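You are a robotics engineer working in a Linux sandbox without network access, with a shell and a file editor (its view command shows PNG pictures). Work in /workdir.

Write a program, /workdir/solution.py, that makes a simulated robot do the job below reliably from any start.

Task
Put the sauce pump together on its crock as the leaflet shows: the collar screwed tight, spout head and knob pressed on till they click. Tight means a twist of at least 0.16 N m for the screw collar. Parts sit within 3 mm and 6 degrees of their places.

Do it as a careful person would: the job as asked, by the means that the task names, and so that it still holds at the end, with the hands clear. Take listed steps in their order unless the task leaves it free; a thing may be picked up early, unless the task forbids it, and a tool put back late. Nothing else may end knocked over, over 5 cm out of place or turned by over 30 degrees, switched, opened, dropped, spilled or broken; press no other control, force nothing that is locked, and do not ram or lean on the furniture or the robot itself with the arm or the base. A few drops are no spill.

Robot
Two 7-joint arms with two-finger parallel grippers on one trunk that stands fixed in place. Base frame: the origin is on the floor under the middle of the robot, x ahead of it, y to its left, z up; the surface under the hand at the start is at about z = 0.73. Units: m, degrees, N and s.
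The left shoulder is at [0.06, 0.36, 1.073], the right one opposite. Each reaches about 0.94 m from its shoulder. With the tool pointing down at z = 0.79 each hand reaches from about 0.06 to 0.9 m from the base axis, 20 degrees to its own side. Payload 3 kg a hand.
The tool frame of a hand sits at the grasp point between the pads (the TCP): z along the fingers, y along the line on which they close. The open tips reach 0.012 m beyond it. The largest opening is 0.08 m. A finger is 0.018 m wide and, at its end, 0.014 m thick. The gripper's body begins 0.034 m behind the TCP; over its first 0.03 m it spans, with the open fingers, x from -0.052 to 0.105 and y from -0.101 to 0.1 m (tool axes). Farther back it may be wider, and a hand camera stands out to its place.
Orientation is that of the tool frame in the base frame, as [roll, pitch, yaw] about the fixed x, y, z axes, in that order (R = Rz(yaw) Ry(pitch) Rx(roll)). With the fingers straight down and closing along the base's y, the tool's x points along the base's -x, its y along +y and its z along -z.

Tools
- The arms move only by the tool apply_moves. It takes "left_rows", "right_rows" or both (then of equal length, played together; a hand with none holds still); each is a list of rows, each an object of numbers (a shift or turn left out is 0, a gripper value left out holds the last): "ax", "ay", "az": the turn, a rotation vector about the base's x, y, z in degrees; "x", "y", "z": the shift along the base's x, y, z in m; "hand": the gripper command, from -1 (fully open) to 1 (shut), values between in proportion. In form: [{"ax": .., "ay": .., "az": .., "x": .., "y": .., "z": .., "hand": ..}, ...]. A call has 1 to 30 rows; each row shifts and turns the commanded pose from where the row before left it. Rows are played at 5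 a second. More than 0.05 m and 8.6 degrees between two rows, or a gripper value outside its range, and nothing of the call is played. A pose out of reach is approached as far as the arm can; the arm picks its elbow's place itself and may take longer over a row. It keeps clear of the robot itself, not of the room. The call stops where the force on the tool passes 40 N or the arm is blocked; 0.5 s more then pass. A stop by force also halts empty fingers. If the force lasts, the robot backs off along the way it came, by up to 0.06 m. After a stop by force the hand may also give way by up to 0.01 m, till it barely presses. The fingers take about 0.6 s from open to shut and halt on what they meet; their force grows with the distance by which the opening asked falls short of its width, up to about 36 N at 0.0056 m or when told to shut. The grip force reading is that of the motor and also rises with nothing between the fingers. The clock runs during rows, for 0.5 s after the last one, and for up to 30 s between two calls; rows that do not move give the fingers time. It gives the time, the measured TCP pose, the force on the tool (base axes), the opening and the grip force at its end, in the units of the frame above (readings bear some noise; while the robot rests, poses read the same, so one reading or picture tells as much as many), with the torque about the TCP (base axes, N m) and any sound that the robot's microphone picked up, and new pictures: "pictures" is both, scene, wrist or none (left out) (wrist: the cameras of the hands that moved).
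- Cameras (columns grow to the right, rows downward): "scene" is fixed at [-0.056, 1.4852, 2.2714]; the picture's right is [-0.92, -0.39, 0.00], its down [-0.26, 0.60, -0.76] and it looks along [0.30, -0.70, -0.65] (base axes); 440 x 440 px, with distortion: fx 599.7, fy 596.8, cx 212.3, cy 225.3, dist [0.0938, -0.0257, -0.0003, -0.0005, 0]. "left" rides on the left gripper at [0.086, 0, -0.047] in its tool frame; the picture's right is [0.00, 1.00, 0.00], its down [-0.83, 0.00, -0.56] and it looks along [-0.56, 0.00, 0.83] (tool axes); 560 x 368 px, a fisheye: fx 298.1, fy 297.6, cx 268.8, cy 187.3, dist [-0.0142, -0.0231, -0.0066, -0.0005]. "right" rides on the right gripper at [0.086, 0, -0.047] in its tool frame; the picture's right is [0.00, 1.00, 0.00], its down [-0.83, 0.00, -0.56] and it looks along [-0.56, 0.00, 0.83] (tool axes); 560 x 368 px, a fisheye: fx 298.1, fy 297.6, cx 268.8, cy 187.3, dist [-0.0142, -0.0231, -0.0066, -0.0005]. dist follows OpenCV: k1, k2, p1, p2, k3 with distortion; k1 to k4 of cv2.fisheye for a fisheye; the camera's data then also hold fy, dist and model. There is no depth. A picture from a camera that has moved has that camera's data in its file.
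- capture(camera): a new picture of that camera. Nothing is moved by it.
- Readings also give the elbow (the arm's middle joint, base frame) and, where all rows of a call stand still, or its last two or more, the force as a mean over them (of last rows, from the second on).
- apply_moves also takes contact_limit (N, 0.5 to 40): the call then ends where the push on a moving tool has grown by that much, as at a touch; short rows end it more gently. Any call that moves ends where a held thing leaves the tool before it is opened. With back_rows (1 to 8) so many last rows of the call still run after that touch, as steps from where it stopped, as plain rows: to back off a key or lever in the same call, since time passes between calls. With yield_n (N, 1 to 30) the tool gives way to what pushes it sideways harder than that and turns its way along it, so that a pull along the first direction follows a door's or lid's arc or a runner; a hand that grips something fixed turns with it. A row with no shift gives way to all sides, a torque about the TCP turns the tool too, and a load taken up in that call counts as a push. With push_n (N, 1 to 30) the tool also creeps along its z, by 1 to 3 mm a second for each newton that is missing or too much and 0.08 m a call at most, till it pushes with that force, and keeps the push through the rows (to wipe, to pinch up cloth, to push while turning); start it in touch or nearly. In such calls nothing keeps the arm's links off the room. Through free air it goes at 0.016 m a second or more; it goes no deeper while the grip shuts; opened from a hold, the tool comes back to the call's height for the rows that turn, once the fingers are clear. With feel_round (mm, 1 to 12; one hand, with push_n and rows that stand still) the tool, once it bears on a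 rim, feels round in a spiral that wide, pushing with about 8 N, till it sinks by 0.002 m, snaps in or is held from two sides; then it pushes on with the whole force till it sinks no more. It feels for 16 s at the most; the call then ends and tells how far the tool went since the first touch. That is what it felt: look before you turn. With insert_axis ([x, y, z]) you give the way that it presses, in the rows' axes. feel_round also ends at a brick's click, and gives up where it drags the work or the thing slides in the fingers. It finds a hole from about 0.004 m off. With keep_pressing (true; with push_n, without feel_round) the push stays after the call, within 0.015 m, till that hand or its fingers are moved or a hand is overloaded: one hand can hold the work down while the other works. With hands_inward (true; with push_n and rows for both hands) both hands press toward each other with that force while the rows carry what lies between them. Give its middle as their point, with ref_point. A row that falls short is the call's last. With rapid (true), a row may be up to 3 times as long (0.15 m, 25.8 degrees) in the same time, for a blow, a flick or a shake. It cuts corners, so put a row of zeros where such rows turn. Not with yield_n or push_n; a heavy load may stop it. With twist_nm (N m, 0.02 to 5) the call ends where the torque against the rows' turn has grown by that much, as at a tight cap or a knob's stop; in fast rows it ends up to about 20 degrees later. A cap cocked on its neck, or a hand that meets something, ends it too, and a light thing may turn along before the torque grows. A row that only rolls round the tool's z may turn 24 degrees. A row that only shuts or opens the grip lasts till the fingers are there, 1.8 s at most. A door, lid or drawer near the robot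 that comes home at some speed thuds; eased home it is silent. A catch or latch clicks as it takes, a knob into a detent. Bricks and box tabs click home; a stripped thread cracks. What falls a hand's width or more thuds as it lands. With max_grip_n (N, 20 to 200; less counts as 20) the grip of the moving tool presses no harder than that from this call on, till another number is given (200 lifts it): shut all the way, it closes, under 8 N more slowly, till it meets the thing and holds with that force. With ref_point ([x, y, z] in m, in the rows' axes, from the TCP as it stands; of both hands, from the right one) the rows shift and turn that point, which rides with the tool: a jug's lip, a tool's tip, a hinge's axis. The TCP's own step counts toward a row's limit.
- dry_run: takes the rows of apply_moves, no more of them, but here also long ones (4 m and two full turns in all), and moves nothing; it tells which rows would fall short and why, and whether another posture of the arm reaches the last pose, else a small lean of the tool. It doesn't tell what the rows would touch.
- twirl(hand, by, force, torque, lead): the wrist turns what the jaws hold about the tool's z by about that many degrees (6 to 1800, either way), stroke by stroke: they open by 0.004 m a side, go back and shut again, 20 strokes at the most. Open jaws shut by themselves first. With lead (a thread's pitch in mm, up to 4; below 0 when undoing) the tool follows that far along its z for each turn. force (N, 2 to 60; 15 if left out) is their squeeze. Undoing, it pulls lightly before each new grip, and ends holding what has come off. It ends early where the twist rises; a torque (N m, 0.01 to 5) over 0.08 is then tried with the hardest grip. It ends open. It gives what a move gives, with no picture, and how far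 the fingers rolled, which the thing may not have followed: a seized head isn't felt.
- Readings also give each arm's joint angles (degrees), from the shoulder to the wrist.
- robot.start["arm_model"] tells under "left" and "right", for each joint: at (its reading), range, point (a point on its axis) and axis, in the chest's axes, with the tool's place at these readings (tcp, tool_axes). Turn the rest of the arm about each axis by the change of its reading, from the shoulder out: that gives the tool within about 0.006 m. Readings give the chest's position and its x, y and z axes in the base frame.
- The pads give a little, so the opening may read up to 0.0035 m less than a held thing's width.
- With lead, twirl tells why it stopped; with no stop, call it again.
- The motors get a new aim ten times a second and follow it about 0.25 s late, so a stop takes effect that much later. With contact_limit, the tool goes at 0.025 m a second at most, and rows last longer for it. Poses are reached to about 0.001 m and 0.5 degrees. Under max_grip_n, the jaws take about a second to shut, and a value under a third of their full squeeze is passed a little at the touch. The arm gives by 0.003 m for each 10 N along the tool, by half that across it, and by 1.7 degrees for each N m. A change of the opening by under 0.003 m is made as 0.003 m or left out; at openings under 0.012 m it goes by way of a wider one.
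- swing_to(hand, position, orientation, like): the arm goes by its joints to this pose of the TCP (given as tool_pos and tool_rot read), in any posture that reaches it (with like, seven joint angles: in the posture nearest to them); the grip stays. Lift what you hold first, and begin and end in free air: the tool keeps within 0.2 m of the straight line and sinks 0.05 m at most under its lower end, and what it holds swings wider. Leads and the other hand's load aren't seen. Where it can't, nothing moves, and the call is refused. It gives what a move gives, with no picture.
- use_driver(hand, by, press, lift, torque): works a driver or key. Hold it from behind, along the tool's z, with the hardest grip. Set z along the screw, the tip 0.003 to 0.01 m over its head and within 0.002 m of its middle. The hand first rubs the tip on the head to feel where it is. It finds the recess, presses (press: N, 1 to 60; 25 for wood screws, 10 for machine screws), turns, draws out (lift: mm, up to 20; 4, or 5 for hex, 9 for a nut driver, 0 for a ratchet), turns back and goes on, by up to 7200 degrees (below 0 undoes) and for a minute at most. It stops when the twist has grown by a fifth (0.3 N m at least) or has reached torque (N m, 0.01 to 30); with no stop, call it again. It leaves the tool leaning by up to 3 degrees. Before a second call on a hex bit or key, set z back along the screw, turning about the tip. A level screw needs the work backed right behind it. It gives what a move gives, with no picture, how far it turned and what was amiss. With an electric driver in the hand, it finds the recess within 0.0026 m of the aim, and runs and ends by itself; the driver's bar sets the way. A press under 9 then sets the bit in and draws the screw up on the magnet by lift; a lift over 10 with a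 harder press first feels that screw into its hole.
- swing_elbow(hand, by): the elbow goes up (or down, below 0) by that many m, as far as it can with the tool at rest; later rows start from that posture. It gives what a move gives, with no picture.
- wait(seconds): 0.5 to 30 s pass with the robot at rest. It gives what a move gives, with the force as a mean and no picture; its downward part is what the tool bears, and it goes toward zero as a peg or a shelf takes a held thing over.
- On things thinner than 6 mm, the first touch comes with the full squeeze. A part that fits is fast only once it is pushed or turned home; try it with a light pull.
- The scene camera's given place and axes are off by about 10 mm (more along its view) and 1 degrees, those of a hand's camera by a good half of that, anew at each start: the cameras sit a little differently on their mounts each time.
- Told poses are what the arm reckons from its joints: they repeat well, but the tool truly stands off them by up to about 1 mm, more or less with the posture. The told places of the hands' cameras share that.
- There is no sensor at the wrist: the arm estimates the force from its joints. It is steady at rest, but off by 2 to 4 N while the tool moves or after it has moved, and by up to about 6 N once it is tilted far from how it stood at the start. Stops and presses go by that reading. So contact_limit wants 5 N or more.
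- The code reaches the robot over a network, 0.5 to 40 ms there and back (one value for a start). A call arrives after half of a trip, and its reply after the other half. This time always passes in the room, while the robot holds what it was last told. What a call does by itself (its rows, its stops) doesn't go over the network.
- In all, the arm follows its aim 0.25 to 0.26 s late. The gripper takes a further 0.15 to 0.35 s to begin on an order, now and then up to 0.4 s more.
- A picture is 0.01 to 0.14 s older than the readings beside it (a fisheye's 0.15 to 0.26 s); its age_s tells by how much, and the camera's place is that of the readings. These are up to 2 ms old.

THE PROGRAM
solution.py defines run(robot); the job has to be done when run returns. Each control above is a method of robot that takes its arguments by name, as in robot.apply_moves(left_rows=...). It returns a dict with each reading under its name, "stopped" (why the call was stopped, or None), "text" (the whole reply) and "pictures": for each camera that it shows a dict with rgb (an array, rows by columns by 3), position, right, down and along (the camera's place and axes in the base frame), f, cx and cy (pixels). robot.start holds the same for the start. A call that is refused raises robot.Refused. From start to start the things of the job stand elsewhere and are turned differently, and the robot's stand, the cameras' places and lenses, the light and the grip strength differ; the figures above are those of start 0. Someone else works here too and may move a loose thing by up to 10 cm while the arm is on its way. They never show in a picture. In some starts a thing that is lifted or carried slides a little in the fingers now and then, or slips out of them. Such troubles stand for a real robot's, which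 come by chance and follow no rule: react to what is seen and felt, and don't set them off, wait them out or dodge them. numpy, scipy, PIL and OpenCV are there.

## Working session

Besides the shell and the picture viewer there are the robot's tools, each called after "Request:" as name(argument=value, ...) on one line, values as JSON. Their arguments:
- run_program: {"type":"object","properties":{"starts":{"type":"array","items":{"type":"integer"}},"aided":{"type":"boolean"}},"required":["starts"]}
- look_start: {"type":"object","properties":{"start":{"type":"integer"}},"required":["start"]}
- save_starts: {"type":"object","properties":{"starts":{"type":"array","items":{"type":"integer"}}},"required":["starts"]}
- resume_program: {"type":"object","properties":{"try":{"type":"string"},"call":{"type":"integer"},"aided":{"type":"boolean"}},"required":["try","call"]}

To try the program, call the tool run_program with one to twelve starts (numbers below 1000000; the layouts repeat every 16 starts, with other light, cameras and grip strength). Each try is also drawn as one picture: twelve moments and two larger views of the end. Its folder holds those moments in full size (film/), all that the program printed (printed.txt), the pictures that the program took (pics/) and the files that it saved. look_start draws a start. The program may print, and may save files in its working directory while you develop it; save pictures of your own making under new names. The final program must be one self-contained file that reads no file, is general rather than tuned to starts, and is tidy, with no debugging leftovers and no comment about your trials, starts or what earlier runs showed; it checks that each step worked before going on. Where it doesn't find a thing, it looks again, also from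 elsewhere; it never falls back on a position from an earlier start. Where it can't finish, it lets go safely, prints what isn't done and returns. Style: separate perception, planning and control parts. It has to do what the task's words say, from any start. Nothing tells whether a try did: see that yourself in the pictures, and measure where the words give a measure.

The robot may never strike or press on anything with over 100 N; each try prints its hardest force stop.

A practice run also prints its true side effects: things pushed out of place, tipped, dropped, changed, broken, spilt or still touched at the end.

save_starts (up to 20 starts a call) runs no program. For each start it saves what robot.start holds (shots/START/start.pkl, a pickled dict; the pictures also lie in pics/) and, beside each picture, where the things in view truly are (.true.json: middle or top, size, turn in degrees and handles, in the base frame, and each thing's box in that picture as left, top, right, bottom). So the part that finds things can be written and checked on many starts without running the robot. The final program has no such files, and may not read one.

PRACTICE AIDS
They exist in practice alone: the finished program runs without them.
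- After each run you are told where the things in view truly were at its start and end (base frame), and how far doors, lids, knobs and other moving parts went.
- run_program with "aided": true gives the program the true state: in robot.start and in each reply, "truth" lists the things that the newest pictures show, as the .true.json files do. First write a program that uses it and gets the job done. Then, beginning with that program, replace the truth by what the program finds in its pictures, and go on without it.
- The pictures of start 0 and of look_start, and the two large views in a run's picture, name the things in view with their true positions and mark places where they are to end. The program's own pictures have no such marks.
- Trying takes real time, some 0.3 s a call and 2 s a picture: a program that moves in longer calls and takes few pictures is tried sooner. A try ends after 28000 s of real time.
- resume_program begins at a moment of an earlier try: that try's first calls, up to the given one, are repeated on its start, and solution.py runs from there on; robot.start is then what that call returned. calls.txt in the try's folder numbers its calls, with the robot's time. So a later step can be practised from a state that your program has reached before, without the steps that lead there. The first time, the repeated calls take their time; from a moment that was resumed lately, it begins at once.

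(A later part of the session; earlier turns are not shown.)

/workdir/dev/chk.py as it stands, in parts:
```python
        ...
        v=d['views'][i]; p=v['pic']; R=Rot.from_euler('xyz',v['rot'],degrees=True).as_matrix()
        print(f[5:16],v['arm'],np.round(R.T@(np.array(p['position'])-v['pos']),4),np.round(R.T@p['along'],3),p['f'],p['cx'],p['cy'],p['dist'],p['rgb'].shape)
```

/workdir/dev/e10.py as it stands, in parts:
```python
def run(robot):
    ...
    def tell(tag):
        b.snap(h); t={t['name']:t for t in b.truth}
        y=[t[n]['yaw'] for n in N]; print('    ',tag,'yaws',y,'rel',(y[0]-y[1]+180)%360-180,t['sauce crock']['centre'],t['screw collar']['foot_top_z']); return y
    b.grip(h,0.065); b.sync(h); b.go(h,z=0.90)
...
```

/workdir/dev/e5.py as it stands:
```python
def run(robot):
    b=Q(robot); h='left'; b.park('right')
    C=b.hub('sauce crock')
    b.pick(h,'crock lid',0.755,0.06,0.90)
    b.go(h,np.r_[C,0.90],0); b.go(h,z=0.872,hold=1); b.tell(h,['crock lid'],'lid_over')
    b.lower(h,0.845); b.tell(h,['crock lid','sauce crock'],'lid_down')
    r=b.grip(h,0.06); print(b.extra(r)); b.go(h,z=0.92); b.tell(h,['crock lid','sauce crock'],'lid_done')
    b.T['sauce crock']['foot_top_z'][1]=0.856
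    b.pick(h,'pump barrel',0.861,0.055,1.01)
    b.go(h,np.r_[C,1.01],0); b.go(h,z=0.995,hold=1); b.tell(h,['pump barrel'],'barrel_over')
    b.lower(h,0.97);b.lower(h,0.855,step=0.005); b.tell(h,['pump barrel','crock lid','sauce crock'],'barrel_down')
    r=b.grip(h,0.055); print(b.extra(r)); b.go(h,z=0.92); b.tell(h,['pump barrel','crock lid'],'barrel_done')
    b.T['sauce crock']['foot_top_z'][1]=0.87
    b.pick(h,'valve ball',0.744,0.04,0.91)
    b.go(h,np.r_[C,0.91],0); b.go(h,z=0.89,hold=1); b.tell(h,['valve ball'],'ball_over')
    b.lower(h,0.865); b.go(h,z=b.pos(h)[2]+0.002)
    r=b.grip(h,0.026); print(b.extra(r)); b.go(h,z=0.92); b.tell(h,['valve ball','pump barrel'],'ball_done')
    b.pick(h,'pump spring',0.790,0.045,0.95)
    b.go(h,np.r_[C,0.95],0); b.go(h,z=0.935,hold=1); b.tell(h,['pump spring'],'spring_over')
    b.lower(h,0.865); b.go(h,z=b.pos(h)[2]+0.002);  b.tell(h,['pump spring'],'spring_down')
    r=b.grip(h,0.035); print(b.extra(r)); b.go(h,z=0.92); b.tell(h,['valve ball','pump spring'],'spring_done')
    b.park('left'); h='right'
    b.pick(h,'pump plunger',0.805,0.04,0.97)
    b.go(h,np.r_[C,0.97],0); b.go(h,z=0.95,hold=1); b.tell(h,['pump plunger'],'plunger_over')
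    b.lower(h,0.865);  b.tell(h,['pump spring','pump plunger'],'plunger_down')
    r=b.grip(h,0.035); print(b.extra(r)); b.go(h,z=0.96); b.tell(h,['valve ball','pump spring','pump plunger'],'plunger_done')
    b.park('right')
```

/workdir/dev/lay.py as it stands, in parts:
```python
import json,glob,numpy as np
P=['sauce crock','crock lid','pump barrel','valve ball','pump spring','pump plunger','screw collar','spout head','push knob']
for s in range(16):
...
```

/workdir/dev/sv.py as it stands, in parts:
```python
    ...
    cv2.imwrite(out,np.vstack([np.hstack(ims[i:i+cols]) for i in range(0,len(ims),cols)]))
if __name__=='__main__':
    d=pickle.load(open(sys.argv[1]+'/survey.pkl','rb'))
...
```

```bash
cd /workdir; cat > src/a_head.py <<'EOF'
"""Puts the sauce pump together on its crock.

The file has four parts: the shapes of the pump's parts, perception (finding and measuring them in
the wrist pictures), planning (grasps that are in reach and clear of other things) and control
(arm motions and the assembly steps). Units are metres, degrees and newtons, in the base frame.
"""
import itertools
from dataclasses import dataclass, field, replace

import cv2
import numpy as np
from scipy import ndimage
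from scipy.spatial.transform import Rotation

TABLE = 0.73
UP = np.array([0.0, 0.0, 1.0])


def turn(axis, degrees):
    return Rotation.from_euler(axis, degrees, degrees=True).as_matrix()


def unit(v):
    return v / (np.linalg.norm(v, axis=-1, keepdims=True) + 1e-12)


def heading(v):
    return float(np.degrees(np.arctan2(v[1], v[0])))


def wrap(degrees):
    return (degrees + 180.0) % 360.0 - 180.0


EOF
cat > src/b_shapes.py <<'EOF'
# ======================================================================================
# Shapes of the parts, each in its own frame: z along its axis, from its underside
# ======================================================================================

@dataclass(frozen=True)
class Shape:
    """A body of revolution, with an optional dome, spout (along x) or wire coil."""
    name: str
    tubes: tuple = ()       # (inner radius, outer radius, bottom, top)
    dome: tuple = None      # ellipsoid: (radius, height of the middle, half height)
    spout: tuple = None     # (radius, (x, z) of the root, (x, z) of the bend)
    coil: tuple = None      # (radius, wire radius, height, turns)

    @property
    def hull(self):
        """Cylinders (radius, bottom, top) that together enclose the body of revolution."""
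        pieces = [tube[1:] for tube in self.tubes]
        if self.dome:
            radius, middle, half = self.dome
            pieces.append((radius, middle - half, middle + half))
        if self.coil:
            pieces.append((self.coil[0] + self.coil[1], 0.0, self.coil[2]))
        return pieces

    @property
    def radius(self):
        return max(piece[0] for piece in self.hull)

    @property
    def height(self):
        return max(piece[2] for piece in self.hull)

    def hides(self, eye, points, skin=0.0004):
        """Tells for each point whether the tubes lie between it and the eye."""
        ray = eye - points
        a = ray[:, 0] ** 2 + ray[:, 1] ** 2 + 1e-12
        b = points[:, 0] * ray[:, 0] + points[:, 1] * ray[:, 1]
        c = points[:, 0] ** 2 + points[:, 1] ** 2
        rise = np.where(np.abs(ray[:, 2]) < 1e-9, 1e-9, ray[:, 2])
        hidden = np.zeros(len(points), bool)
        for inner, outer, bottom, top in self.tubes:
            t0, t1 = (bottom + skin - points[:, 2]) / rise, (top - skin - points[:, 2]) / rise
            square = b * b - a * (c - (outer - skin) ** 2)
            root = np.sqrt(np.maximum(square, 0.0))
            enter = np.maximum(np.maximum(np.minimum(t0, t1), (-b - root) / a), 0.0)
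            leave = np.minimum(np.minimum(np.maximum(t0, t1), (-b + root) / a), 1.0)
            widest = np.maximum(c + enter * (2 * b + a * enter), c + leave * (2 * b + a * leave))
            hidden |= (square > 0) & (leave > enter) & ((inner == 0) | (widest > (inner + skin) ** 2))
        return hidden

    def outline(self, eye, step, round_only=False):
        """Points and tangents of the edges seen from the eye, about a step apart."""
        curves = []
        for inner, outer, bottom, top in self.tubes:
            rims = [(outer, bottom), (outer, top)] + [(inner, bottom), (inner, top)] * (inner > 0)
            curves += [_circle(z * UP, np.diag([r, r, 0.0])[:2], step) for r, z in rims if self._is_rim(r, z)]
            curves += _flanks(bottom * UP, top * UP, outer, eye, step)
        if self.dome:
            curves.append(_dome_edge(*self.dome, eye, step))
        if self.coil:
            curves += _coil_edges(*self.coil, eye, step, round_only)
        if self.spout and not round_only:
            radius, root, bend = self.spout
            curves += _flanks(np.insert(root, 1, 0.0), np.insert(bend, 1, 0.0), radius, eye, step)
        self.__dict__['_ids'] = np.concatenate([np.full(len(c[0]), i) for i, c in enumerate(curves)])  # DEV
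        points, tangents = (np.concatenate(column) for column in zip(*curves))
        seen = ~self.hides(eye, points)
        self.__dict__['_ids'] = self._ids[seen]  # DEV
        return points[seen], tangents[seen]

    def _is_rim(self, r, z, near=0.0003):
        """Tells whether the profile has an outward corner at this radius and height."""
        if self.dome and abs(z - self.dome[1]) < near:
            return False
        corners = itertools.product((r - near, r + near), (z - near, z + near))
        return sum(any(a < x < b and c < y < d for a, b, c, d in self.tubes) for x, y in corners) == 1


def _circle(centre, axes, step):
    count = int(np.clip(2 * np.pi * np.linalg.norm(axes[0]) / step, 8, 120))
    angle = np.linspace(0, 2 * np.pi, count, endpoint=False)
    cos, sin = np.cos(angle)[:, None], np.sin(angle)[:, None]
    return centre + cos * axes[0] + sin * axes[1], unit(cos * axes[1] - sin * axes[0])


def _flanks(start, end, radius, eye, step):
    """The two straight silhouette lines of a cylinder."""
    along = unit(end - start)
    across = eye - start - along * np.dot(eye - start, along)
    distance = max(np.linalg.norm(across), 1e-6)
    seen_length = np.linalg.norm(end - start) * distance / np.linalg.norm(eye - (start + end) / 2)
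    count = int(round(seen_length / step)) if distance > 1.2 * radius else 0
    cos = min(radius / distance, 1.0)
    spine = start + (end - start) * ((np.arange(count) + 0.5) / max(count, 1))[:, None]
    front, side = across / distance, np.cross(along, across / distance)
    return [(spine + radius * (cos * front + sign * np.sqrt(1 - cos ** 2) * side), np.tile(along, (count, 1)))
            for sign in (-1, 1)]


def _dome_edge(radius, middle, half, eye, step):
    scale = np.array([radius, radius, half])
    sight = (eye - middle * UP) / scale
    distance = np.linalg.norm(sight)
    first = unit(np.cross(sight, UP + 1e-4))
    axes = np.array([first, np.cross(sight / distance, first)]) * np.sqrt(1 - distance ** -2) * scale
    return _circle(middle * UP + sight / distance ** 2 * scale, axes, step)


def _coil_edges(radius, wire, height, turns, eye, step, round_only):
    """Both sides of the wire of the two end rings and of the helix between them."""
    spines = [_circle(z * UP, np.diag([radius, radius, 0.0])[:2], step) for z in (wire, height - wire)]
    if round_only:
        spines += [_circle(z * UP, np.diag([radius, radius, 0.0])[:2], 2 * step)
                   for z in np.linspace(0, height, 7)[1:-1]]
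    else:
        share = np.linspace(0, 1, int(np.pi * radius * turns / step))
        angle = 2 * np.pi * turns * share
        helix = np.stack([radius * np.cos(angle), radius * np.sin(angle), wire + (height - 2 * wire) * share], 1)
        rise = np.full(len(share), (height - 2 * wire) / (2 * np.pi * turns * radius))
        spines.append((helix, unit(np.stack([-np.sin(angle), np.cos(angle), rise], 1))))
    return [(points + sign * wire * unit(np.cross(tangents, eye - points)), tangents)
            for points, tangents in spines for sign in (-1, 1)]


CROCK = Shape("crock", tubes=((0.047, 0.053, 0.008, 0.105), (0.0, 0.053, 0.0, 0.008)))
LID = Shape("lid", tubes=((0.0172, 0.054, 0.007, 0.010), (0.0172, 0.020, 0.010, 0.028),
                          (0.043, 0.046, 0.0, 0.007)))
BARREL = Shape("barrel", tubes=((0.014, 0.016, 0.0, 0.110), (0.014, 0.0195, 0.110, 0.113),
                                (0.014, 0.016, 0.113, 0.127)))
BALL = Shape("ball", dome=(0.009, 0.009, 0.009))
SPRING = Shape("spring", coil=(0.0116, 0.0008, 0.060, 10))
PLUNGER = Shape("plunger", tubes=((0.0, 0.013, 0.0, 0.014), (0.0, 0.006, 0.014, 0.076),
                                  (0.0, 0.0045, 0.076, 0.088)))
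COLLAR = Shape("collar", tubes=((0.0066, 0.0248, 0.0, 0.035),))
HEAD = Shape("spout head", tubes=((0.0, 0.017, 0.0, 0.027), (0.0, 0.0045, 0.027, 0.035)),
             spout=(0.0042, (0.019, 0.020), (0.078, 0.014)))
KNOB = Shape("knob", tubes=((0.0, 0.0195, 0.0, 0.014),), dome=(0.0195, 0.014, 0.006))
SHAPES = (CROCK, LID, BARREL, COLLAR, KNOB, HEAD, PLUNGER, SPRING, BALL)


@dataclass
class Body:
    """A part at a pose."""
    shape: Shape
    pos: np.ndarray
    rot: np.ndarray = field(default_factory=lambda: np.eye(3))

    @property
    def axis(self):
        return self.rot[:, 2]

    def at(self, height):
        return self.pos + height * self.axis

    def local(self, points):
        return (points - self.pos) @ self.rot

    def outline(self, eye, step, round_only=False):
        points, tangents = self.shape.outline(self.local(eye), step, round_only)
        return self.pos + points @ self.rot.T, tangents @ self.rot.T

    def hides(self, eye, points):
        return self.shape.hides(self.local(eye), self.local(points))

    def shifted(self, shift):
        return Body(self.shape, self.pos + shift, self.rot)

    def spun(self, degrees):
        return Body(self.shape, self.pos, self.rot @ turn("z", degrees))

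    def turned(self, rotation, pivot):
        return Body(self.shape, pivot + rotation @ (self.pos - pivot), rotation @ self.rot)

    def beads(self):
        """Discs (middle, radius) strung along the axis and the spout, to stand in for the volume."""
        beads = [(self.at(z), radius, self.axis) for radius, bottom, top in self.shape.hull
                 for z in np.linspace(bottom, top, 2 + int((top - bottom) / 0.004))]
        if self.shape.spout:
            radius, root, bend = self.shape.spout
            beads += [(self.pos + self.rot @ [x, 0.0, z], radius, self.rot[:, 0])
                      for x, z in np.linspace(root, np.add(bend, [radius, 0.0]), 20)]
        return beads

    def surface(self):
        """Points on the body's outside, a few millimetres apart."""
        rings = []
        for middle, radius, normal in self.beads():
            first = unit(np.cross(normal, self.rot[:, 1]))
            rings.append(_circle(middle, radius * np.array([first, np.cross(normal, first)]), 0.004)[0])
        return np.concatenate(rings)


EOF
cat > src/c_perc.py <<'EOF'
# ======================================================================================
# Perception
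# ======================================================================================

def finger_boxes(opening):
    """The two fingers as boxes ((x0, x1), (y0, y1), (z0, z1)) in the tool frame."""
    half = opening / 2
    sizes = ((0.009, 0.015, -0.010, 0.012), (0.010, 0.022, -0.020, -0.010), (0.011, 0.027, -0.034, -0.020))
    return [((-x, x), (sign * half, sign * (half + thick)), (z0, z1))
            for sign in (-1, 1) for x, thick, z0, z1 in sizes]


@dataclass
class Mount:
    """How a wrist camera truly sits: shift and turn (radians) from its told place, in its own axes."""
    error: np.ndarray = field(default_factory=lambda: np.zeros(6))
    spread: np.ndarray = field(default_factory=lambda: np.array([0.005] * 3 + [0.015] * 3))


class View:
    """One wrist picture, with its camera and the edge field that the shapes are matched against."""

    def __init__(self, picture, mount, tool_pos, tool_rot, opening):
        self.mount, self.tool_pos, self.tool_rot, self.opening = mount, tool_pos, tool_rot, opening
        self.told_eye = np.array(picture["position"], float)
        self.told_axes = Rotation.from_matrix([picture[k] for k in ("right", "down", "along")]).as_matrix()
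        self.focal = np.array([picture["f"], picture["fy"]], np.float32)
        self.centre = np.array([picture["cx"], picture["cy"]], np.float32)
        self.lens = [float(k) for k in picture["dist"]]
        self.rgb = cv2.GaussianBlur(np.asarray(picture["rgb"], np.float32), (0, 0), 0.8)
        self.tone = np.sqrt(self.rgb + 4)
        gx, gy = (cv2.Scharr(self.tone, -1, *order) / 32 for order in ((1, 0), (0, 1)))
        xx, yy, xy = (cv2.GaussianBlur(p.sum(2), (0, 0), 0.6) for p in (gx * gx, gy * gy, gx * gy))
        self.faint = max(0.10, 2.5 * float(np.sqrt(np.percentile(xx + yy, 30))))
        self.directions = np.dstack([xx - yy, 2 * xy]) / (xx + yy + self.faint ** 2)[..., None]
        self.update()

    def update(self):
        """Takes over the mount's present calibration."""
        self.eye = self.told_eye + self.mount.error[:3] @ self.told_axes
        self.axes = Rotation.from_rotvec(self.mount.error[3:]).as_matrix().T @ self.told_axes
        rows, columns = np.indices(self.rgb.shape[:2])
        usable = (np.hypot(columns - self.centre[0], rows - self.centre[1]) < 280) & (rows < 335)
        usable = np.pad(usable[2:-2, 2:-2], 2).astype(np.uint8)
        margin = 0.001 + self.mount.spread[:3].max()
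        for box in finger_boxes(self.opening):
            corners = itertools.product(*[(min(side) - margin, max(side) + margin) for side in box])
            self.blank(usable, self.tool_pos + np.array(list(corners)) @ self.tool_rot.T)
        self.usable = usable

    def blank(self, mask, points):
        cv2.fillConvexPoly(mask, cv2.convexHull(np.round(self.project(points)).astype(np.int32)), 0)

    def project(self, points):
        q = (points - self.eye.astype(points.dtype)) @ self.axes.T.astype(points.dtype)
        r = np.hypot(q[..., 0], q[..., 1]) + 1e-9
        angle = np.minimum(np.arctan2(r, q[..., 2]), 1.3)
        a2, (k1, k2, k3, k4) = angle * angle, self.lens
        scale = angle * (1 + a2 * (k1 + a2 * (k2 + a2 * (k3 + a2 * k4)))) / r
        return q[..., :2] * scale[..., None] * self.focal + self.centre

    def edges_of(self, body, pixels_apart, round_only=False, hiders=()):
        """The body's visible edge points, with their pixels and their normals in the picture."""
        step = pixels_apart * np.linalg.norm(body.at(body.shape.height / 2) - self.eye) / self.focal[0]
        points, tangents = body.outline(self.eye, step, round_only)
        self._ids = body.shape._ids  # DEV
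        for other in hiders:
            if other is not body:
                seen = ~other.hides(self.eye, points)
                points, tangents = points[seen], tangents[seen]
                self._ids = self._ids[seen]  # DEV
        pixels = self.project(points)
        along = unit(self.project(points + 1e-4 * tangents) - pixels)
        return points, pixels, along[:, ::-1] * [1, -1]

    def field(self, covered=()):
        """Edge directions and a weight for each pixel, without those that the given bodies cover."""
        usable = self.usable.copy()
        for body in covered:
            for piece in body.shape.hull:
                self.blank(usable, Body(Shape("", tubes=((0.0,) + piece,)), body.pos, body.rot).surface())
        return np.dstack([self.directions, np.ones_like(usable)]) * usable[..., None]


def sample(image, pixels, mode=cv2.INTER_LINEAR):
    """The image's values at an array of pixels with two leading dimensions; zero outside."""
    return cv2.remap(image, np.ascontiguousarray(pixels, np.float32), None, mode)


def match(body, views, fields, shifts, pixels_apart=5, round_only=False, hiders=()):
    """For each shift of the body, how well its edges agree with the pictures (0 to 1)."""
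    total, weight, whole = np.zeros(len(shifts)), np.zeros(len(shifts)), 0
    for view, edge_field in zip(views, fields):
        points, _, normals = view.edges_of(body, pixels_apart, round_only, hiders)
        if len(points):
            seen = sample(edge_field, view.project((points + shifts[:, None]).astype(np.float32)))
            total += seen[..., 0] @ (normals[:, 0] ** 2 - normals[:, 1] ** 2) + seen[..., 1] @ (2 * normals.prod(1))
            weight += seen[..., 2].sum(1)
            whole += len(points)
    return total / (weight + 0.08 * whole + 1)


def edge_offsets(view, body, reach, hiders):
    """Searches across the body's edges for the picture's; gives the points, normals and offsets found."""
    points, pixels, normals = view.edges_of(body, 3, hiders=hiders)
    if not len(points):
        return points, normals, np.zeros(0)
    steps = np.arange(-reach - 0.5, reach + 0.6, 0.25)
    lines = pixels[:, None] + steps[:, None] * normals[:, None]
    across, along = 0.6 * normals[:, None], 0.6 * normals[:, None, ::-1] * [1, -1]

    def change(offset):
        ahead, behind = (sample(view.tone, lines + s * offset, cv2.INTER_CUBIC) for s in (1, -1))
        return np.linalg.norm(ahead - behind, axis=2) / 1.2

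    slope, skew = change(across), change(along)
    before, here, after = slope[:, :-2], slope[:, 1:-1], slope[:, 2:]
    merit = (here >= before) * (here > after) * (here > view.faint) * (here > 1.5 * skew[:, 1:-1])
    merit = merit * np.sqrt(here) * np.exp(-0.7 * (steps[1:-1] / reach) ** 2)
    pick = (np.arange(len(points)), merit.argmax(1))
    bend = before[pick] - 2 * here[pick] + after[pick] - 1e-9
    offsets = steps[1:-1][pick[1]] + 0.125 * (before[pick] - after[pick]) / bend
    found = (merit[pick] > 0) & (sample(view.usable, lines, cv2.INTER_NEAREST).min(1) > 0)
    view._ids = view._ids[found]  # DEV
    return points[found], normals[found], offsets[found]


@dataclass
class Unknown:
    """A body to be fitted, with how far it may shift and turn (radians) along the given axes."""
    body: Body
    spread: np.ndarray
    axes: np.ndarray = field(default_factory=lambda: np.eye(3))
    pivot: np.ndarray = None


def standing(body, lift=0.0003):
    """A body that may slide and spin on its support."""
    spin = 0.3 if body.shape.spout or body.shape.coil else 1e-4
    return Unknown(body, np.array([0.02, 0.02, lift, 1e-4, 1e-4, spin]))


def fit(unknowns, views, reaches, hiders=(), calibrate=False):
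    """Moves the bodies, and on request the cameras' mounts, till the edges lie on the pictures'."""
    mounts = list({id(view.mount): view.mount for view in views}.values()) if calibrate else []
    spread = np.concatenate([u.spread for u in unknowns] + [m.spread for m in mounts])
    hiders = [u.body for u in unknowns] + list(hiders)
    pivots = [u.body.pos.copy() if u.pivot is None else u.pivot.copy() for u in unknowns]
    moved = np.zeros(len(spread))
    for reach in reaches:
        blocks, offsets = [], []
        for view, (i, unknown) in itertools.product(views, enumerate(unknowns)):
            points, normals, found = edge_offsets(view, unknown.body, reach, hiders)
            pixels = view.project(points)
            slope = np.stack([((view.project(points + 1e-5 * e) - pixels) * normals).sum(1) / 1e-5
                              for e in np.eye(3)], 1)
            block = np.zeros((len(points), len(spread)))
            block[:, 6 * i:6 * i + 6] = np.hstack([slope @ unknown.axes,
                                                   np.cross(points - pivots[i], slope) @ unknown.axes])
            for j, mount in enumerate(mounts, len(unknowns)):
                if mount is view.mount:
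                    block[:, 6 * j:6 * j + 6] = -np.hstack([slope @ view.axes.T,
                                                            np.cross(points - view.eye, slope) @ view.axes.T])
            blocks.append(block)
            offsets.append(found)
        jacobian, offsets = np.vstack(blocks), np.concatenate(offsets)
        step = np.zeros(len(spread))
        for _ in range(4):
            weight = 0.5 / (1 + ((offsets - jacobian @ step) / max(0.5, reach / 3)) ** 2)
            information = (jacobian.T * weight) @ jacobian + np.diag(spread ** -2)
            step = np.linalg.solve(information, (jacobian.T * weight) @ offsets - moved / spread ** 2)
        moved += step
        for unknown, pivot, change in zip(unknowns, pivots, step.reshape(-1, 6)):
            shift, rotation = unknown.axes @ change[:3], Rotation.from_rotvec(unknown.axes @ change[3:]).as_matrix()
            after = unknown.body.turned(rotation, pivot).shifted(shift)
            unknown.body.pos, unknown.body.rot = after.pos, after.rot
            pivot += shift
        for mount, change in zip(mounts, step.reshape(-1, 6)[len(unknowns):]):
            mount.error = mount.error + change
        for view in views if calibrate else ():
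            view.update()
    return np.sqrt(np.diag(np.linalg.inv(information))).reshape(-1, 6)


EOF
cat > dev/lib.py <<'EOF'
import sys,glob,pickle,time,os
import numpy as np, cv2
ns={'__name__':'sol'}
import types
mod=types.ModuleType('sol'); sys.modules['sol']=mod
src=''.join(open(f).read() for f in sorted(glob.glob('/workdir/src/[a-y]_*.py')))
open('/tmp/sol_cat.py','w').write(src)
exec(compile(src,'/tmp/sol_cat.py','exec'),mod.__dict__)
globals().update({k:v for k,v in mod.__dict__.items() if not k.startswith('__')})
NAMES={'sauce crock':CROCK,'crock lid':LID,'pump barrel':BARREL,'valve ball':BALL,'pump spring':SPRING,'pump plunger':PLUNGER,'screw collar':COLLAR,'spout head':HEAD,'push knob':KNOB}
def true_body(t):
    s=NAMES[t['name']]; p=np.array([*t['centre'][:2],t['foot_top_z'][0]]); R=turn('z',t['yaw']-90)
    if s is HEAD: p-=0.0325*R[:,0]
    return Body(s,p,R)
def rotm(r): return Rotation.from_euler('xyz',r,degrees=True).as_matrix()
def survey(f):
    d=pickle.load(open(f,'rb')); M={'left':Mount(),'right':Mount()}
    V=[View(v['pic'],M[v['arm']],np.array(v['pos']),rotm(v['rot']),v['width']) for v in d['views']]
    T={NAMES[t['name']].name:true_body(t) for t in d['truth'] if t['name'] in NAMES}
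    return V,M,T,d
SURV=sorted(glob.glob('/workdir/runs/01[45]_*/survey.pkl'),key=lambda f:int(f.split('start')[1].split('/')[0]))
def draw(view,bodies,S=1,crop=None,col=(0,0,255),apart=3):
    im=cv2.resize(np.clip(view.rgb,0,255).astype('u1')[...,::-1],None,fx=S,fy=S,interpolation=cv2.INTER_CUBIC)
    m=cv2.resize(view.usable,None,fx=S,fy=S,interpolation=cv2.INTER_NEAREST); e=cv2.morphologyEx(m,cv2.MORPH_GRADIENT,np.ones((2,2)))>0; im[e]=(255,128,0)
    for b in bodies:
        for u in view.edges_of(b,apart,hiders=bodies)[1]:
            x,y=((u+.5)*S).astype(int)
            if 0<=x<im.shape[1] and 0<=y<im.shape[0]: im[y:y+1+(S>2),x:x+1+(S>2)]=col
    if crop is not None:
        x0,y0,x1,y1=[int(c*S) for c in crop]; im=cv2.copyMakeBorder(im,600,600,600,600,0)[y0+600:y1+600,x0+600:x1+600]
    return np.ascontiguousarray(im[::-1,::-1])
def sheet(ims,cols,out='/workdir/view/a.png'):
    ims=list(ims)
    while len(ims)%cols: ims.append(np.zeros_like(ims[0]))
    cv2.imwrite(out,np.vstack([np.hstack(ims[i:i+cols]) for i in range(0,len(ims),cols)]))
EOF
cat > dev/t1.py <<'EOF'
from lib import *
for f in SURV:
    V,M,T,d=survey(f); t0=time.time()
    B={n:Body(b.shape,b.pos.copy(),b.rot.copy()) for n,b in T.items()}
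    fit([standing(B[n]) for n in ('crock','lid','collar')],V,(12,10,8,6,4,3,2),calibrate=True)
    s=fit([standing(b) for n,b in B.items() if n!='spring'],V,(3,2,1.5,1.5),calibrate=True)
    F=[v.field() for v in V]
    print(f.split('/')[-2],round(time.time()-t0,1),[np.round(np.r_[m.error[:3]*1000,np.degrees(m.error[3:])],1).tolist() for m in M.values()],'faint',round(V[0].faint,2),round(V[6].faint,2))
    print('    ',' '.join(f"{n[:4]}({(b.pos-T[n].pos)[0]*1e3:.1f},{(b.pos-T[n].pos)[1]*1e3:.1f}){match(b,V,F,np.zeros((1,3)),hiders=list(B.values()),round_only=True)[0]:.2f}" for n,b in sorted(B.items())))
EOF
cd dev; python t1.py
```

```text
014_start0 2.1 [[-2.5, 2.4, 4.5, 0.2, 0.8, -0.7], [-3.5, 4.3, -9.1, 0.5, -0.0, -0.0]] faint 0.17 0.18
     ball(0.3,0.2)0.48 barr(0.4,-0.4)0.66 coll(0.5,-1.0)0.77 croc(0.5,-0.4)0.70 knob(0.2,-0.8)0.81 lid(0.5,-1.1)0.72 plun(0.5,-1.0)0.57 spou(-0.7,-0.0)0.51 spri(0.0,0.0)0.24
014_start1 2.0 [[-4.3, 5.5, 5.2, 0.6, 0.5, -0.2], [-4.1, -3.2, 0.4, 0.3, 0.2, 0.2]] faint 0.12 0.24
     ball(-0.1,-0.7)0.54 barr(0.0,-0.7)0.61 coll(-0.9,-0.9)0.75 croc(-0.7,-1.1)0.75 knob(-0.2,-0.9)0.85 lid(-0.8,-0.9)0.76 plun(-0.6,-0.6)0.55 spou(-0.7,-1.3)0.44 spri(0.0,0.0)0.20
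014_start2 2.0 [[3.2, 1.6, 6.8, 0.0, -0.3, 0.1], [2.6, 3.9, -1.1, -0.4, 0.0, -0.0]] faint 0.15 0.25
     ball(0.4,-0.6)0.60 barr(0.0,-0.3)0.54 coll(0.4,-0.9)0.77 croc(-0.2,-0.9)0.73 knob(-0.3,-0.7)0.83 lid(0.4,-1.3)0.72 plun(0.4,0.2)0.48 spou(0.4,0.5)0.46 spri(0.0,0.0)0.24
015_start3 2.0 [[-2.9, -6.1, 0.9, 0.3, -0.8, -0.2], [-2.4, 1.5, 6.7, -0.1, 0.1, 0.3]] faint 0.11 0.15
     ball(1.0,-1.0)0.62 barr(0.5,-0.7)0.67 coll(0.1,-0.4)0.78 croc(0.6,-0.4)0.74 knob(-0.0,-0.0)0.85 lid(-0.2,-0.3)0.74 plun(-0.1,-0.5)0.64 spou(0.9,-0.8)0.45 spri(0.0,0.0)0.25
015_start4 2.1 [[-0.4, 6.0, 3.6, 0.3, -0.3, -0.0], [-2.4, 5.3, -2.4, 0.0, 0.5, -0.3]] faint 0.18 0.24
     ball(-1.3,0.9)0.60 barr(-0.3,0.1)0.62 coll(-0.8,0.7)0.72 croc(-0.6,0.9)0.71 knob(-1.5,0.7)0.78 lid(-1.2,1.1)0.73 plun(-0.2,0.8)0.55 spou(-0.4,0.1)0.43 spri(0.0,0.0)0.24
015_start5 2.0 [[-3.9, 1.4, 2.1, -0.9, 0.2, -0.4], [-2.7, 4.0, -8.3, -0.5, -0.3, 0.7]] faint 0.1 0.17
     ball(-0.1,-0.7)0.54 barr(0.4,-0.5)0.64 coll(0.1,-0.1)0.80 croc(0.3,-1.4)0.76 knob(-0.4,-0.4)0.81 lid(1.1,-0.8)0.75 plun(0.7,-1.5)0.53 spou(0.4,-1.4)0.53 spri(0.0,0.0)0.20
015_start6 1.9 [[-2.2, 1.6, -5.9, 0.4, 0.4, -0.1], [0.7, 0.7, -4.6, -0.2, 0.6, 0.9]] faint 0.13 0.17
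     ball(0.5,0.2)0.59 barr(0.9,0.3)0.61 coll(0.3,0.7)0.78 croc(0.9,0.1)0.77 knob(0.2,0.5)0.82 lid(0.6,0.6)0.73 plun(1.2,-0.2)0.52 spou(0.0,0.9)0.48 spri(0.0,0.0)0.18
015_start7 1.8 [[4.4, 2.0, 8.5, 0.4, 0.1, -0.6], [3.5, 5.1, -2.0, -0.3, 0.5, 0.0]] faint 0.11 0.17
     ball(0.5,-0.7)0.51 barr(0.1,-0.4)0.59 coll(-0.4,-0.5)0.75 croc(0.2,-0.2)0.77 knob(0.2,0.2)0.84 lid(0.4,-0.4)0.70 plun(0.0,-0.5)0.56 spou(0.2,-0.3)0.59 spri(0.0,0.0)0.27
015_start8 2.0 [[7.0, -1.5, -2.2, 0.0, 1.1, 0.7], [3.4, 2.9, 7.6, -0.0, -0.2, -0.2]] faint 0.15 0.17
     ball(-0.1,-0.2)0.57 barr(0.5,0.1)0.56 coll(-1.6,-0.9)0.78 croc(-0.6,0.1)0.75 knob(-1.1,-0.7)0.80 lid(-1.5,-2.0)0.73 plun(-0.7,-0.8)0.59 spou(1.0,-0.1)0.49 spri(0.0,0.0)0.14
015_start9 2.1 [[-6.1, -6.3, -3.6, 0.2, -0.3, 0.5], [3.2, -0.4, -6.6, -0.8, -0.5, -0.4]] faint 0.11 0.19
     ball(-0.9,-0.8)0.59 barr(0.1,-0.5)0.58 coll(-0.4,-0.4)0.79 croc(-0.6,-0.4)0.75 knob(-0.6,0.1)0.80 lid(-0.2,-0.0)0.77 plun(-0.5,-1.0)0.53 spou(0.3,-0.4)0.52 spri(0.0,0.0)0.20
015_start10 2.1 [[0.2, 4.3, 2.8, -0.1, -0.1, -0.5], [0.1, -10.7, 3.4, -0.3, 0.2, -0.0]] faint 0.18 0.17
     ball(0.5,-0.6)0.63 barr(1.1,0.3)0.59 coll(-0.3,-0.1)0.77 croc(-0.6,-0.2)0.74 knob(-0.5,-1.0)0.82 lid(0.4,-0.4)0.77 plun(0.5,0.1)0.53 spou(0.2,0.3)0.53 spri(0.0,0.0)0.21
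015_start11 2.2 [[2.3, 0.9, -0.1, -0.3, -0.4, 0.0], [1.4, 1.9, -11.3, -0.7, -0.1, 0.9]] faint 0.2 0.16
     ball(0.2,0.1)0.57 barr(-0.1,0.0)0.59 coll(-0.5,0.3)0.80 croc(-0.4,0.1)0.72 knob(0.3,0.4)0.82 lid(0.9,0.7)0.73 plun(-0.9,-0.5)0.53 spou(-1.2,0.3)0.46 spri(0.0,0.0)0.26
015_start12 2.1 [[0.7, 7.1, -6.2, -0.1, -0.5, 0.3], [2.4, -0.9, 3.9, -0.3, 0.6, 0.2]] faint 0.12 0.18
     ball(0.9,-0.5)0.52 barr(1.0,0.1)0.61 coll(1.2,-0.3)0.80 croc(0.8,-0.2)0.74 knob(0.2,-0.4)0.79 lid(0.5,0.2)0.76 plun(0.5,-0.6)0.56 spou(0.3,-0.3)0.47 spri(0.0,0.0)0.21
015_start14 1.9 [[1.6, 0.8, 0.5, 0.7, 0.1, -0.2], [9.6, -2.5, 6.2, -0.0, -0.3, 0.6]] faint 0.12 0.22
     ball(0.2,0.9)0.59 barr(-0.9,0.3)0.62 coll(-0.0,0.6)0.79 croc(0.5,1.0)0.76 knob(0.5,1.0)0.83 lid(0.4,0.6)0.74 plun(-0.0,-0.4)0.55 spou(0.9,1.0)0.48 spri(0.0,0.0)0.22
015_start15 2.1 [[2.4, 1.1, 6.3, -0.3, 0.1, 0.1], [3.0, -5.4, 3.5, 0.1, 0.4, 0.3]] faint 0.1 0.21
     ball(0.1,-0.0)0.55 barr(0.4,-0.1)0.55 coll(0.1,0.5)0.77 croc(0.2,0.5)0.76 knob(0.1,0.6)0.79 lid(0.3,0.3)0.75 plun(0.4,0.9)0.52 spou(-0.6,0.4)0.46 spri(0.0,0.0)0.22
```

```bash
cd /workdir; cat > dev/t2.py <<'EOF'
from lib import *
V,M,T,d=survey(SURV[0])
B={n:Body(b.shape,b.pos.copy(),b.rot.copy()) for n,b in T.items()}
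fit([standing(B[n]) for n in ('crock','lid','collar')],V,(12,10,8,6,4,3,2),calibrate=True)
fit([standing(b) for n,b in B.items() if n!='spring'],V,(3,2,1.5,1.5),calibrate=True)
for m in M.values(): m.spread=np.array([.001]*3+[.003]*3)
C={}
for f in sorted(glob.glob('/workdir/runs/003_start0/*.pkl')):
    e=pickle.load(open(f,'rb')); n=os.path.basename(f)[:-4]
    if n.startswith('barrel'): continue
    C[n]=View(e['pic'],M['right' if n[:4] in('spri','plun','croc') else 'left'],e['pos'],e['rot'],0.08)
fit([standing(b) for n,b in B.items() if n not in('spring','barrel')],list(C.values()),(4,3,2,1.5,1.5),calibrate=True)
pickle.dump((B,C,V),open('/tmp/s0.pkl','wb'))
ims=[]
for n in ['collar0','lid0','lid2','knob0','knob1','head0','head1','head2','plunger0','plunger1','spring0','spring2']:
    b=[b for k,b in B.items() if k.endswith(n[:-1])][0]; u=C[n].project(b.at(b.shape.height/2)[None])[0]
    ims.append(draw(C[n],[b],3,(round(u[0])-70,round(u[1])-70,round(u[0])+70,round(u[1])+70)))
sheet(ims,4)
EOF
cd dev; python t2.py
```

```text
(no output)
```

View /workdir/view/a.png

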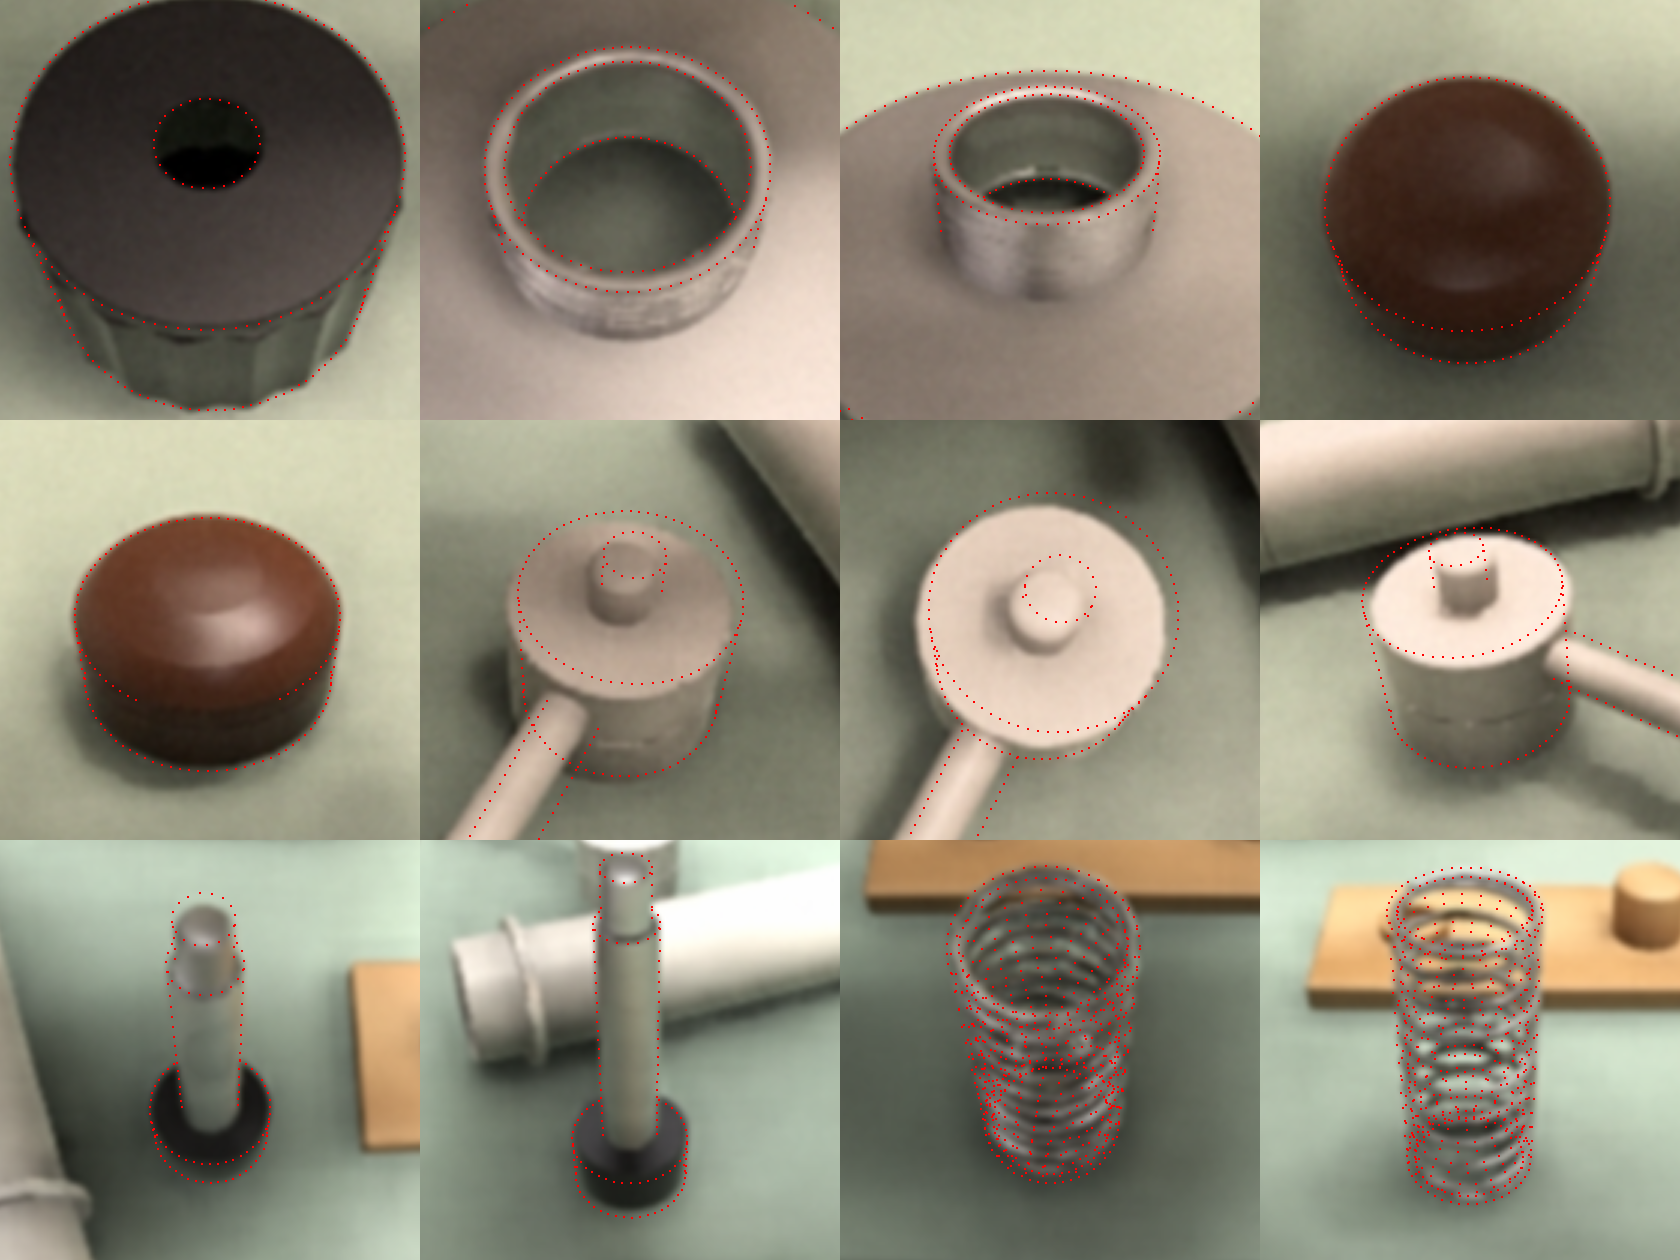

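```bash
cd /workdir; cat > dev/dims.py <<'EOF'
from lib import *
import collections
def curve_stats(pairs,reach=2.5):
    """pairs: (view, body, hiders). Per rim: radial and axial residual in mm."""
    acc=collections.defaultdict(list)
    for v,b,hid in pairs:
        allp=v.edges_of(b,3,hiders=hid); ids0=v._ids.copy(); ok=sample(v.usable,allp[1][None],cv2.INTER_NEAREST)[0]>0 if len(ids0) else []
        P,n,o=edge_offsets(v,b,reach,hid)
        if not len(P): continue
        ids=v._ids; px=v.project(P); L=b.local(P)
        rad=unit(L*[1,1,0])@b.rot.T; r=np.hypot(L[:,0],L[:,1])
        g=lambda d:((v.project(P+1e-5*d)-px)*n).sum(1)/1e-5
        gr,gz=g(rad),g(b.axis); gy=g(np.sign(L[:,1:2])*b.rot[:,1])
        for i in np.unique(ids0):
            m=ids==i
            acc[(b.shape.name,i)].append((np.c_[gr[m],gz[m],gy[m],o[m],r[m],L[m,2]],((ids0==i)&ok).sum()))
    for (n,i),a in sorted(acc.items()):
        A=np.vstack([x for x,_ in a]); tot=sum(t for _,t in a)
        if len(A)<10: continue
        rim=A[:,5].std()<1e-5; spout=A[:,4].std()>0.005
        J=A[:,[2,1]] if spout else A[:,:2] if rim else A[:,:1]
        x=np.zeros(J.shape[1])
        for _ in range(6):
            w=1/(1+((A[:,3]-J@x)/0.5)**2); x=np.linalg.solve((J.T*w)@J+np.eye(len(x))*1e5,(J.T*w)@A[:,3])
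        print(f"{n:10s} {i:2d} {'rim' if rim else 'spout' if spout else 'wall'} r={A[:,4].mean()*1e3:5.1f} z={A[:,5].mean()*1e3:5.1f} n={len(A):4d} found={len(A)/tot:.2f} d={np.round(x*1e3,2)} res={np.median(abs(A[:,3]-J@x)):.2f}")
def regrid(b,views,r=0.005,spins=(0,),ro=False):
    F=[v.field() for v in views]; g=np.arange(-r,r+1e-9,0.0005); S=np.array([[x,y,0] for x in g for y in g])
    sc=[(match(b.spun(a),views,F,S,round_only=ro),a) for a in spins]; s,a=max(sc,key=lambda t:t[0].max())
    c=b.spun(a).shifted(S[s.argmax()]); b.pos,b.rot=c.pos,c.rot; return s.max(),a,S[s.argmax()]
if __name__=='__main__':
    B,C,V=pickle.load(open('/tmp/s0.pkl','rb'))
    B={n:Body([s for s in SHAPES if s.name==n][0],b.pos,b.rot) for n,b in B.items() if n!='barrel'}
    hv=[C['head%d'%i] for i in range(3)]
    print(regrid(B['spout head'],hv,spins=range(-6,7,2)))
    C=list(C.values())
    fit([standing(b,1e-5) for n,b in B.items() if n not in('spring',)],C,(2,2,1.5,1.5),calibrate=True)
    curve_stats([(v,b,list(B.values())) for v in C for n,b in B.items() if n!='spring' and np.linalg.norm(b.pos-v.eye)<0.28])
EOF
cd dev; python dims.py
```

```text
(np.float64(0.6154332806941945), -2, array([-0.002,  0.002,  0.   ]))
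collar      0 rim r= 24.8 z= -0.0 n= 150 found=0.91 d=[-0.01  0.88] res=0.88
collar      1 rim r= 24.8 z= 35.0 n= 440 found=0.98 d=[-0.09 -0.07] res=0.35
collar      2 rim r=  6.6 z=  0.0 n=  25 found=0.89 d=[ 0.09 -0.25] res=0.78
collar      3 rim r=  6.6 z= 35.0 n= 117 found=0.89 d=[0.12 0.3 ] res=0.39
collar      4 wall r= 24.8 z= 17.5 n=  57 found=1.00 d=[0.46] res=0.70
collar      5 wall r= 24.8 z= 16.5 n=  34 found=0.94 d=[0.24] res=0.37
crock       0 rim r= 53.0 z=105.0 n= 145 found=0.73 d=[0.23 0.75] res=0.80
crock       1 rim r= 47.0 z=105.0 n= 126 found=0.63 d=[-0.28 -0.26] res=1.09
crock       2 wall r= 53.0 z= 49.9 n=  48 found=0.83 d=[-0.06] res=0.52
crock       3 wall r= 53.0 z= 40.2 n=  36 found=0.55 d=[-0.72] res=0.59
crock       4 rim r= 53.0 z=  0.0 n= 164 found=0.84 d=[-0.42 -0.45] res=0.83
crock       6 wall r= 53.0 z=  3.8 n=  12 found=0.92 d=[-0.62] res=0.60
knob        0 rim r= 19.5 z=  0.0 n= 178 found=0.99 d=[-0.02  0.33] res=0.40
knob        1 wall r= 19.5 z=  7.0 n=  29 found=1.00 d=[-0.06] res=0.44
knob        2 wall r= 19.5 z=  7.0 n=  29 found=1.00 d=[-0.02] res=0.30
knob        3 wall r= 19.1 z= 14.7 n= 278 found=0.98 d=[0.15] res=0.43
lid         0 rim r= 54.0 z=  7.0 n= 241 found=0.98 d=[0.06 1.47] res=0.31
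lid         1 rim r= 54.0 z= 10.0 n= 483 found=0.95 d=[ 0.17 -0.33] res=0.43
lid         2 rim r= 17.2 z=  7.0 n=  53 found=0.95 d=[-0.55  1.06] res=0.14
lid         5 rim r= 20.0 z= 28.0 n= 220 found=0.92 d=[-0.15  0.13] res=0.46
lid         6 rim r= 17.2 z= 28.0 n= 205 found=0.99 d=[-0.13  0.37] res=0.50
lid         7 wall r= 20.0 z= 19.1 n=  26 found=0.96 d=[0.25] res=0.83
lid         8 wall r= 20.0 z= 18.6 n=  21 found=0.78 d=[0.12] res=0.87
lid         9 rim r= 46.0 z= -0.0 n=  48 found=0.96 d=[-0.83  0.67] res=0.74
plunger     0 rim r= 13.0 z= -0.0 n= 194 found=0.86 d=[-0.68 -0.01] res=0.50
plunger     1 rim r= 13.0 z= 14.0 n= 273 found=0.82 d=[-0.18  0.42] res=0.47
plunger     2 wall r= 13.0 z=  6.9 n=  39 found=0.85 d=[-0.63] res=0.36
plunger     3 wall r= 13.0 z=  6.9 n=  38 found=0.86 d=[-0.66] res=0.43
plunger     4 rim r=  6.0 z= 76.0 n=  49 found=0.61 d=[-0.18  0.  ] res=0.68
plunger     5 wall r=  6.0 z= 42.3 n= 156 found=0.76 d=[-0.07] res=0.36
plunger     6 wall r=  6.0 z= 42.2 n= 148 found=0.85 d=[0.01] res=0.41
plunger     7 rim r=  4.5 z= 88.0 n=  22 found=0.38 d=[-0.08 -0.32] res=0.90
plunger     8 wall r=  4.5 z= 81.5 n=  17 found=0.65 d=[0.08] res=0.50
plunger     9 wall r=  4.5 z= 81.5 n=  10 found=0.62 d=[-0.19] res=1.01
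spout head  0 rim r= 17.0 z=  0.0 n= 276 found=0.87 d=[-0.1   0.28] res=0.44
spout head  1 rim r= 17.0 z= 27.0 n= 424 found=0.82 d=[ 0.04 -0.5 ] res=0.43
spout head  2 wall r= 17.0 z= 13.3 n=  79 found=0.81 d=[0.02] res=0.63
spout head  3 wall r= 17.0 z= 11.9 n=  59 found=0.63 d=[-0.24] res=0.47
spout head  4 rim r=  4.5 z= 35.0 n=  98 found=0.72 d=[ 0.14 -0.21] res=0.76
spout head  5 wall r=  4.5 z= 30.5 n=  21 found=0.66 d=[0.49] res=0.47
spout head  6 wall r=  4.5 z= 30.7 n=  20 found=0.71 d=[0.09] res=0.97
spout head  7 spout r= 43.4 z= 17.1 n= 165 found=0.81 d=[-0.06  0.87] res=0.63
spout head  8 spout r= 42.6 z= 18.5 n= 153 found=0.73 d=[-0.52  1.15] res=0.40
```

```bash
cd /workdir; python - <<'EOF'
import re
s=open('src/b_shapes.py').read()
s=s.replace('((0.0172, 0.054, 0.007, 0.010), (0.0172, 0.020, 0.010, 0.028),\n                          (0.043, 0.046, 0.0, 0.007))','((0.017, 0.054, 0.008, 0.010), (0.017, 0.020, 0.010, 0.028),\n                          (0.043, 0.0455, 0.0, 0.008))')
s=s.replace('(0.0, 0.013, 0.0, 0.014)','(0.0, 0.0125, 0.0, 0.014)').replace('(0.0066, 0.0248, 0.0, 0.035)','(0.0066, 0.025, 0.0, 0.035)')
s=s.replace('((0.0, 0.017, 0.0, 0.027), (0.0, 0.0045, 0.027, 0.035))','((0.0, 0.017, 0.0, 0.0265), (0.0, 0.0045, 0.0265, 0.035))').replace('spout=(0.0042,','spout=(0.005,')
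open('src/b_shapes.py','w').write(s)
import cv2,numpy as np
ims=[cv2.resize(cv2.imread(f'runs/006_start13/{n}.png')[y0:y0+160,200:340][::-1,::-1],None,fx=4,fy=4,interpolation=cv2.INTER_CUBIC) for n,y0 in (('spring_held',180),('spring_pre',120),('spring_over',180))]
cv2.imwrite('view/a.png',np.hstack(ims))
EOF
```

```text
(no output)
```

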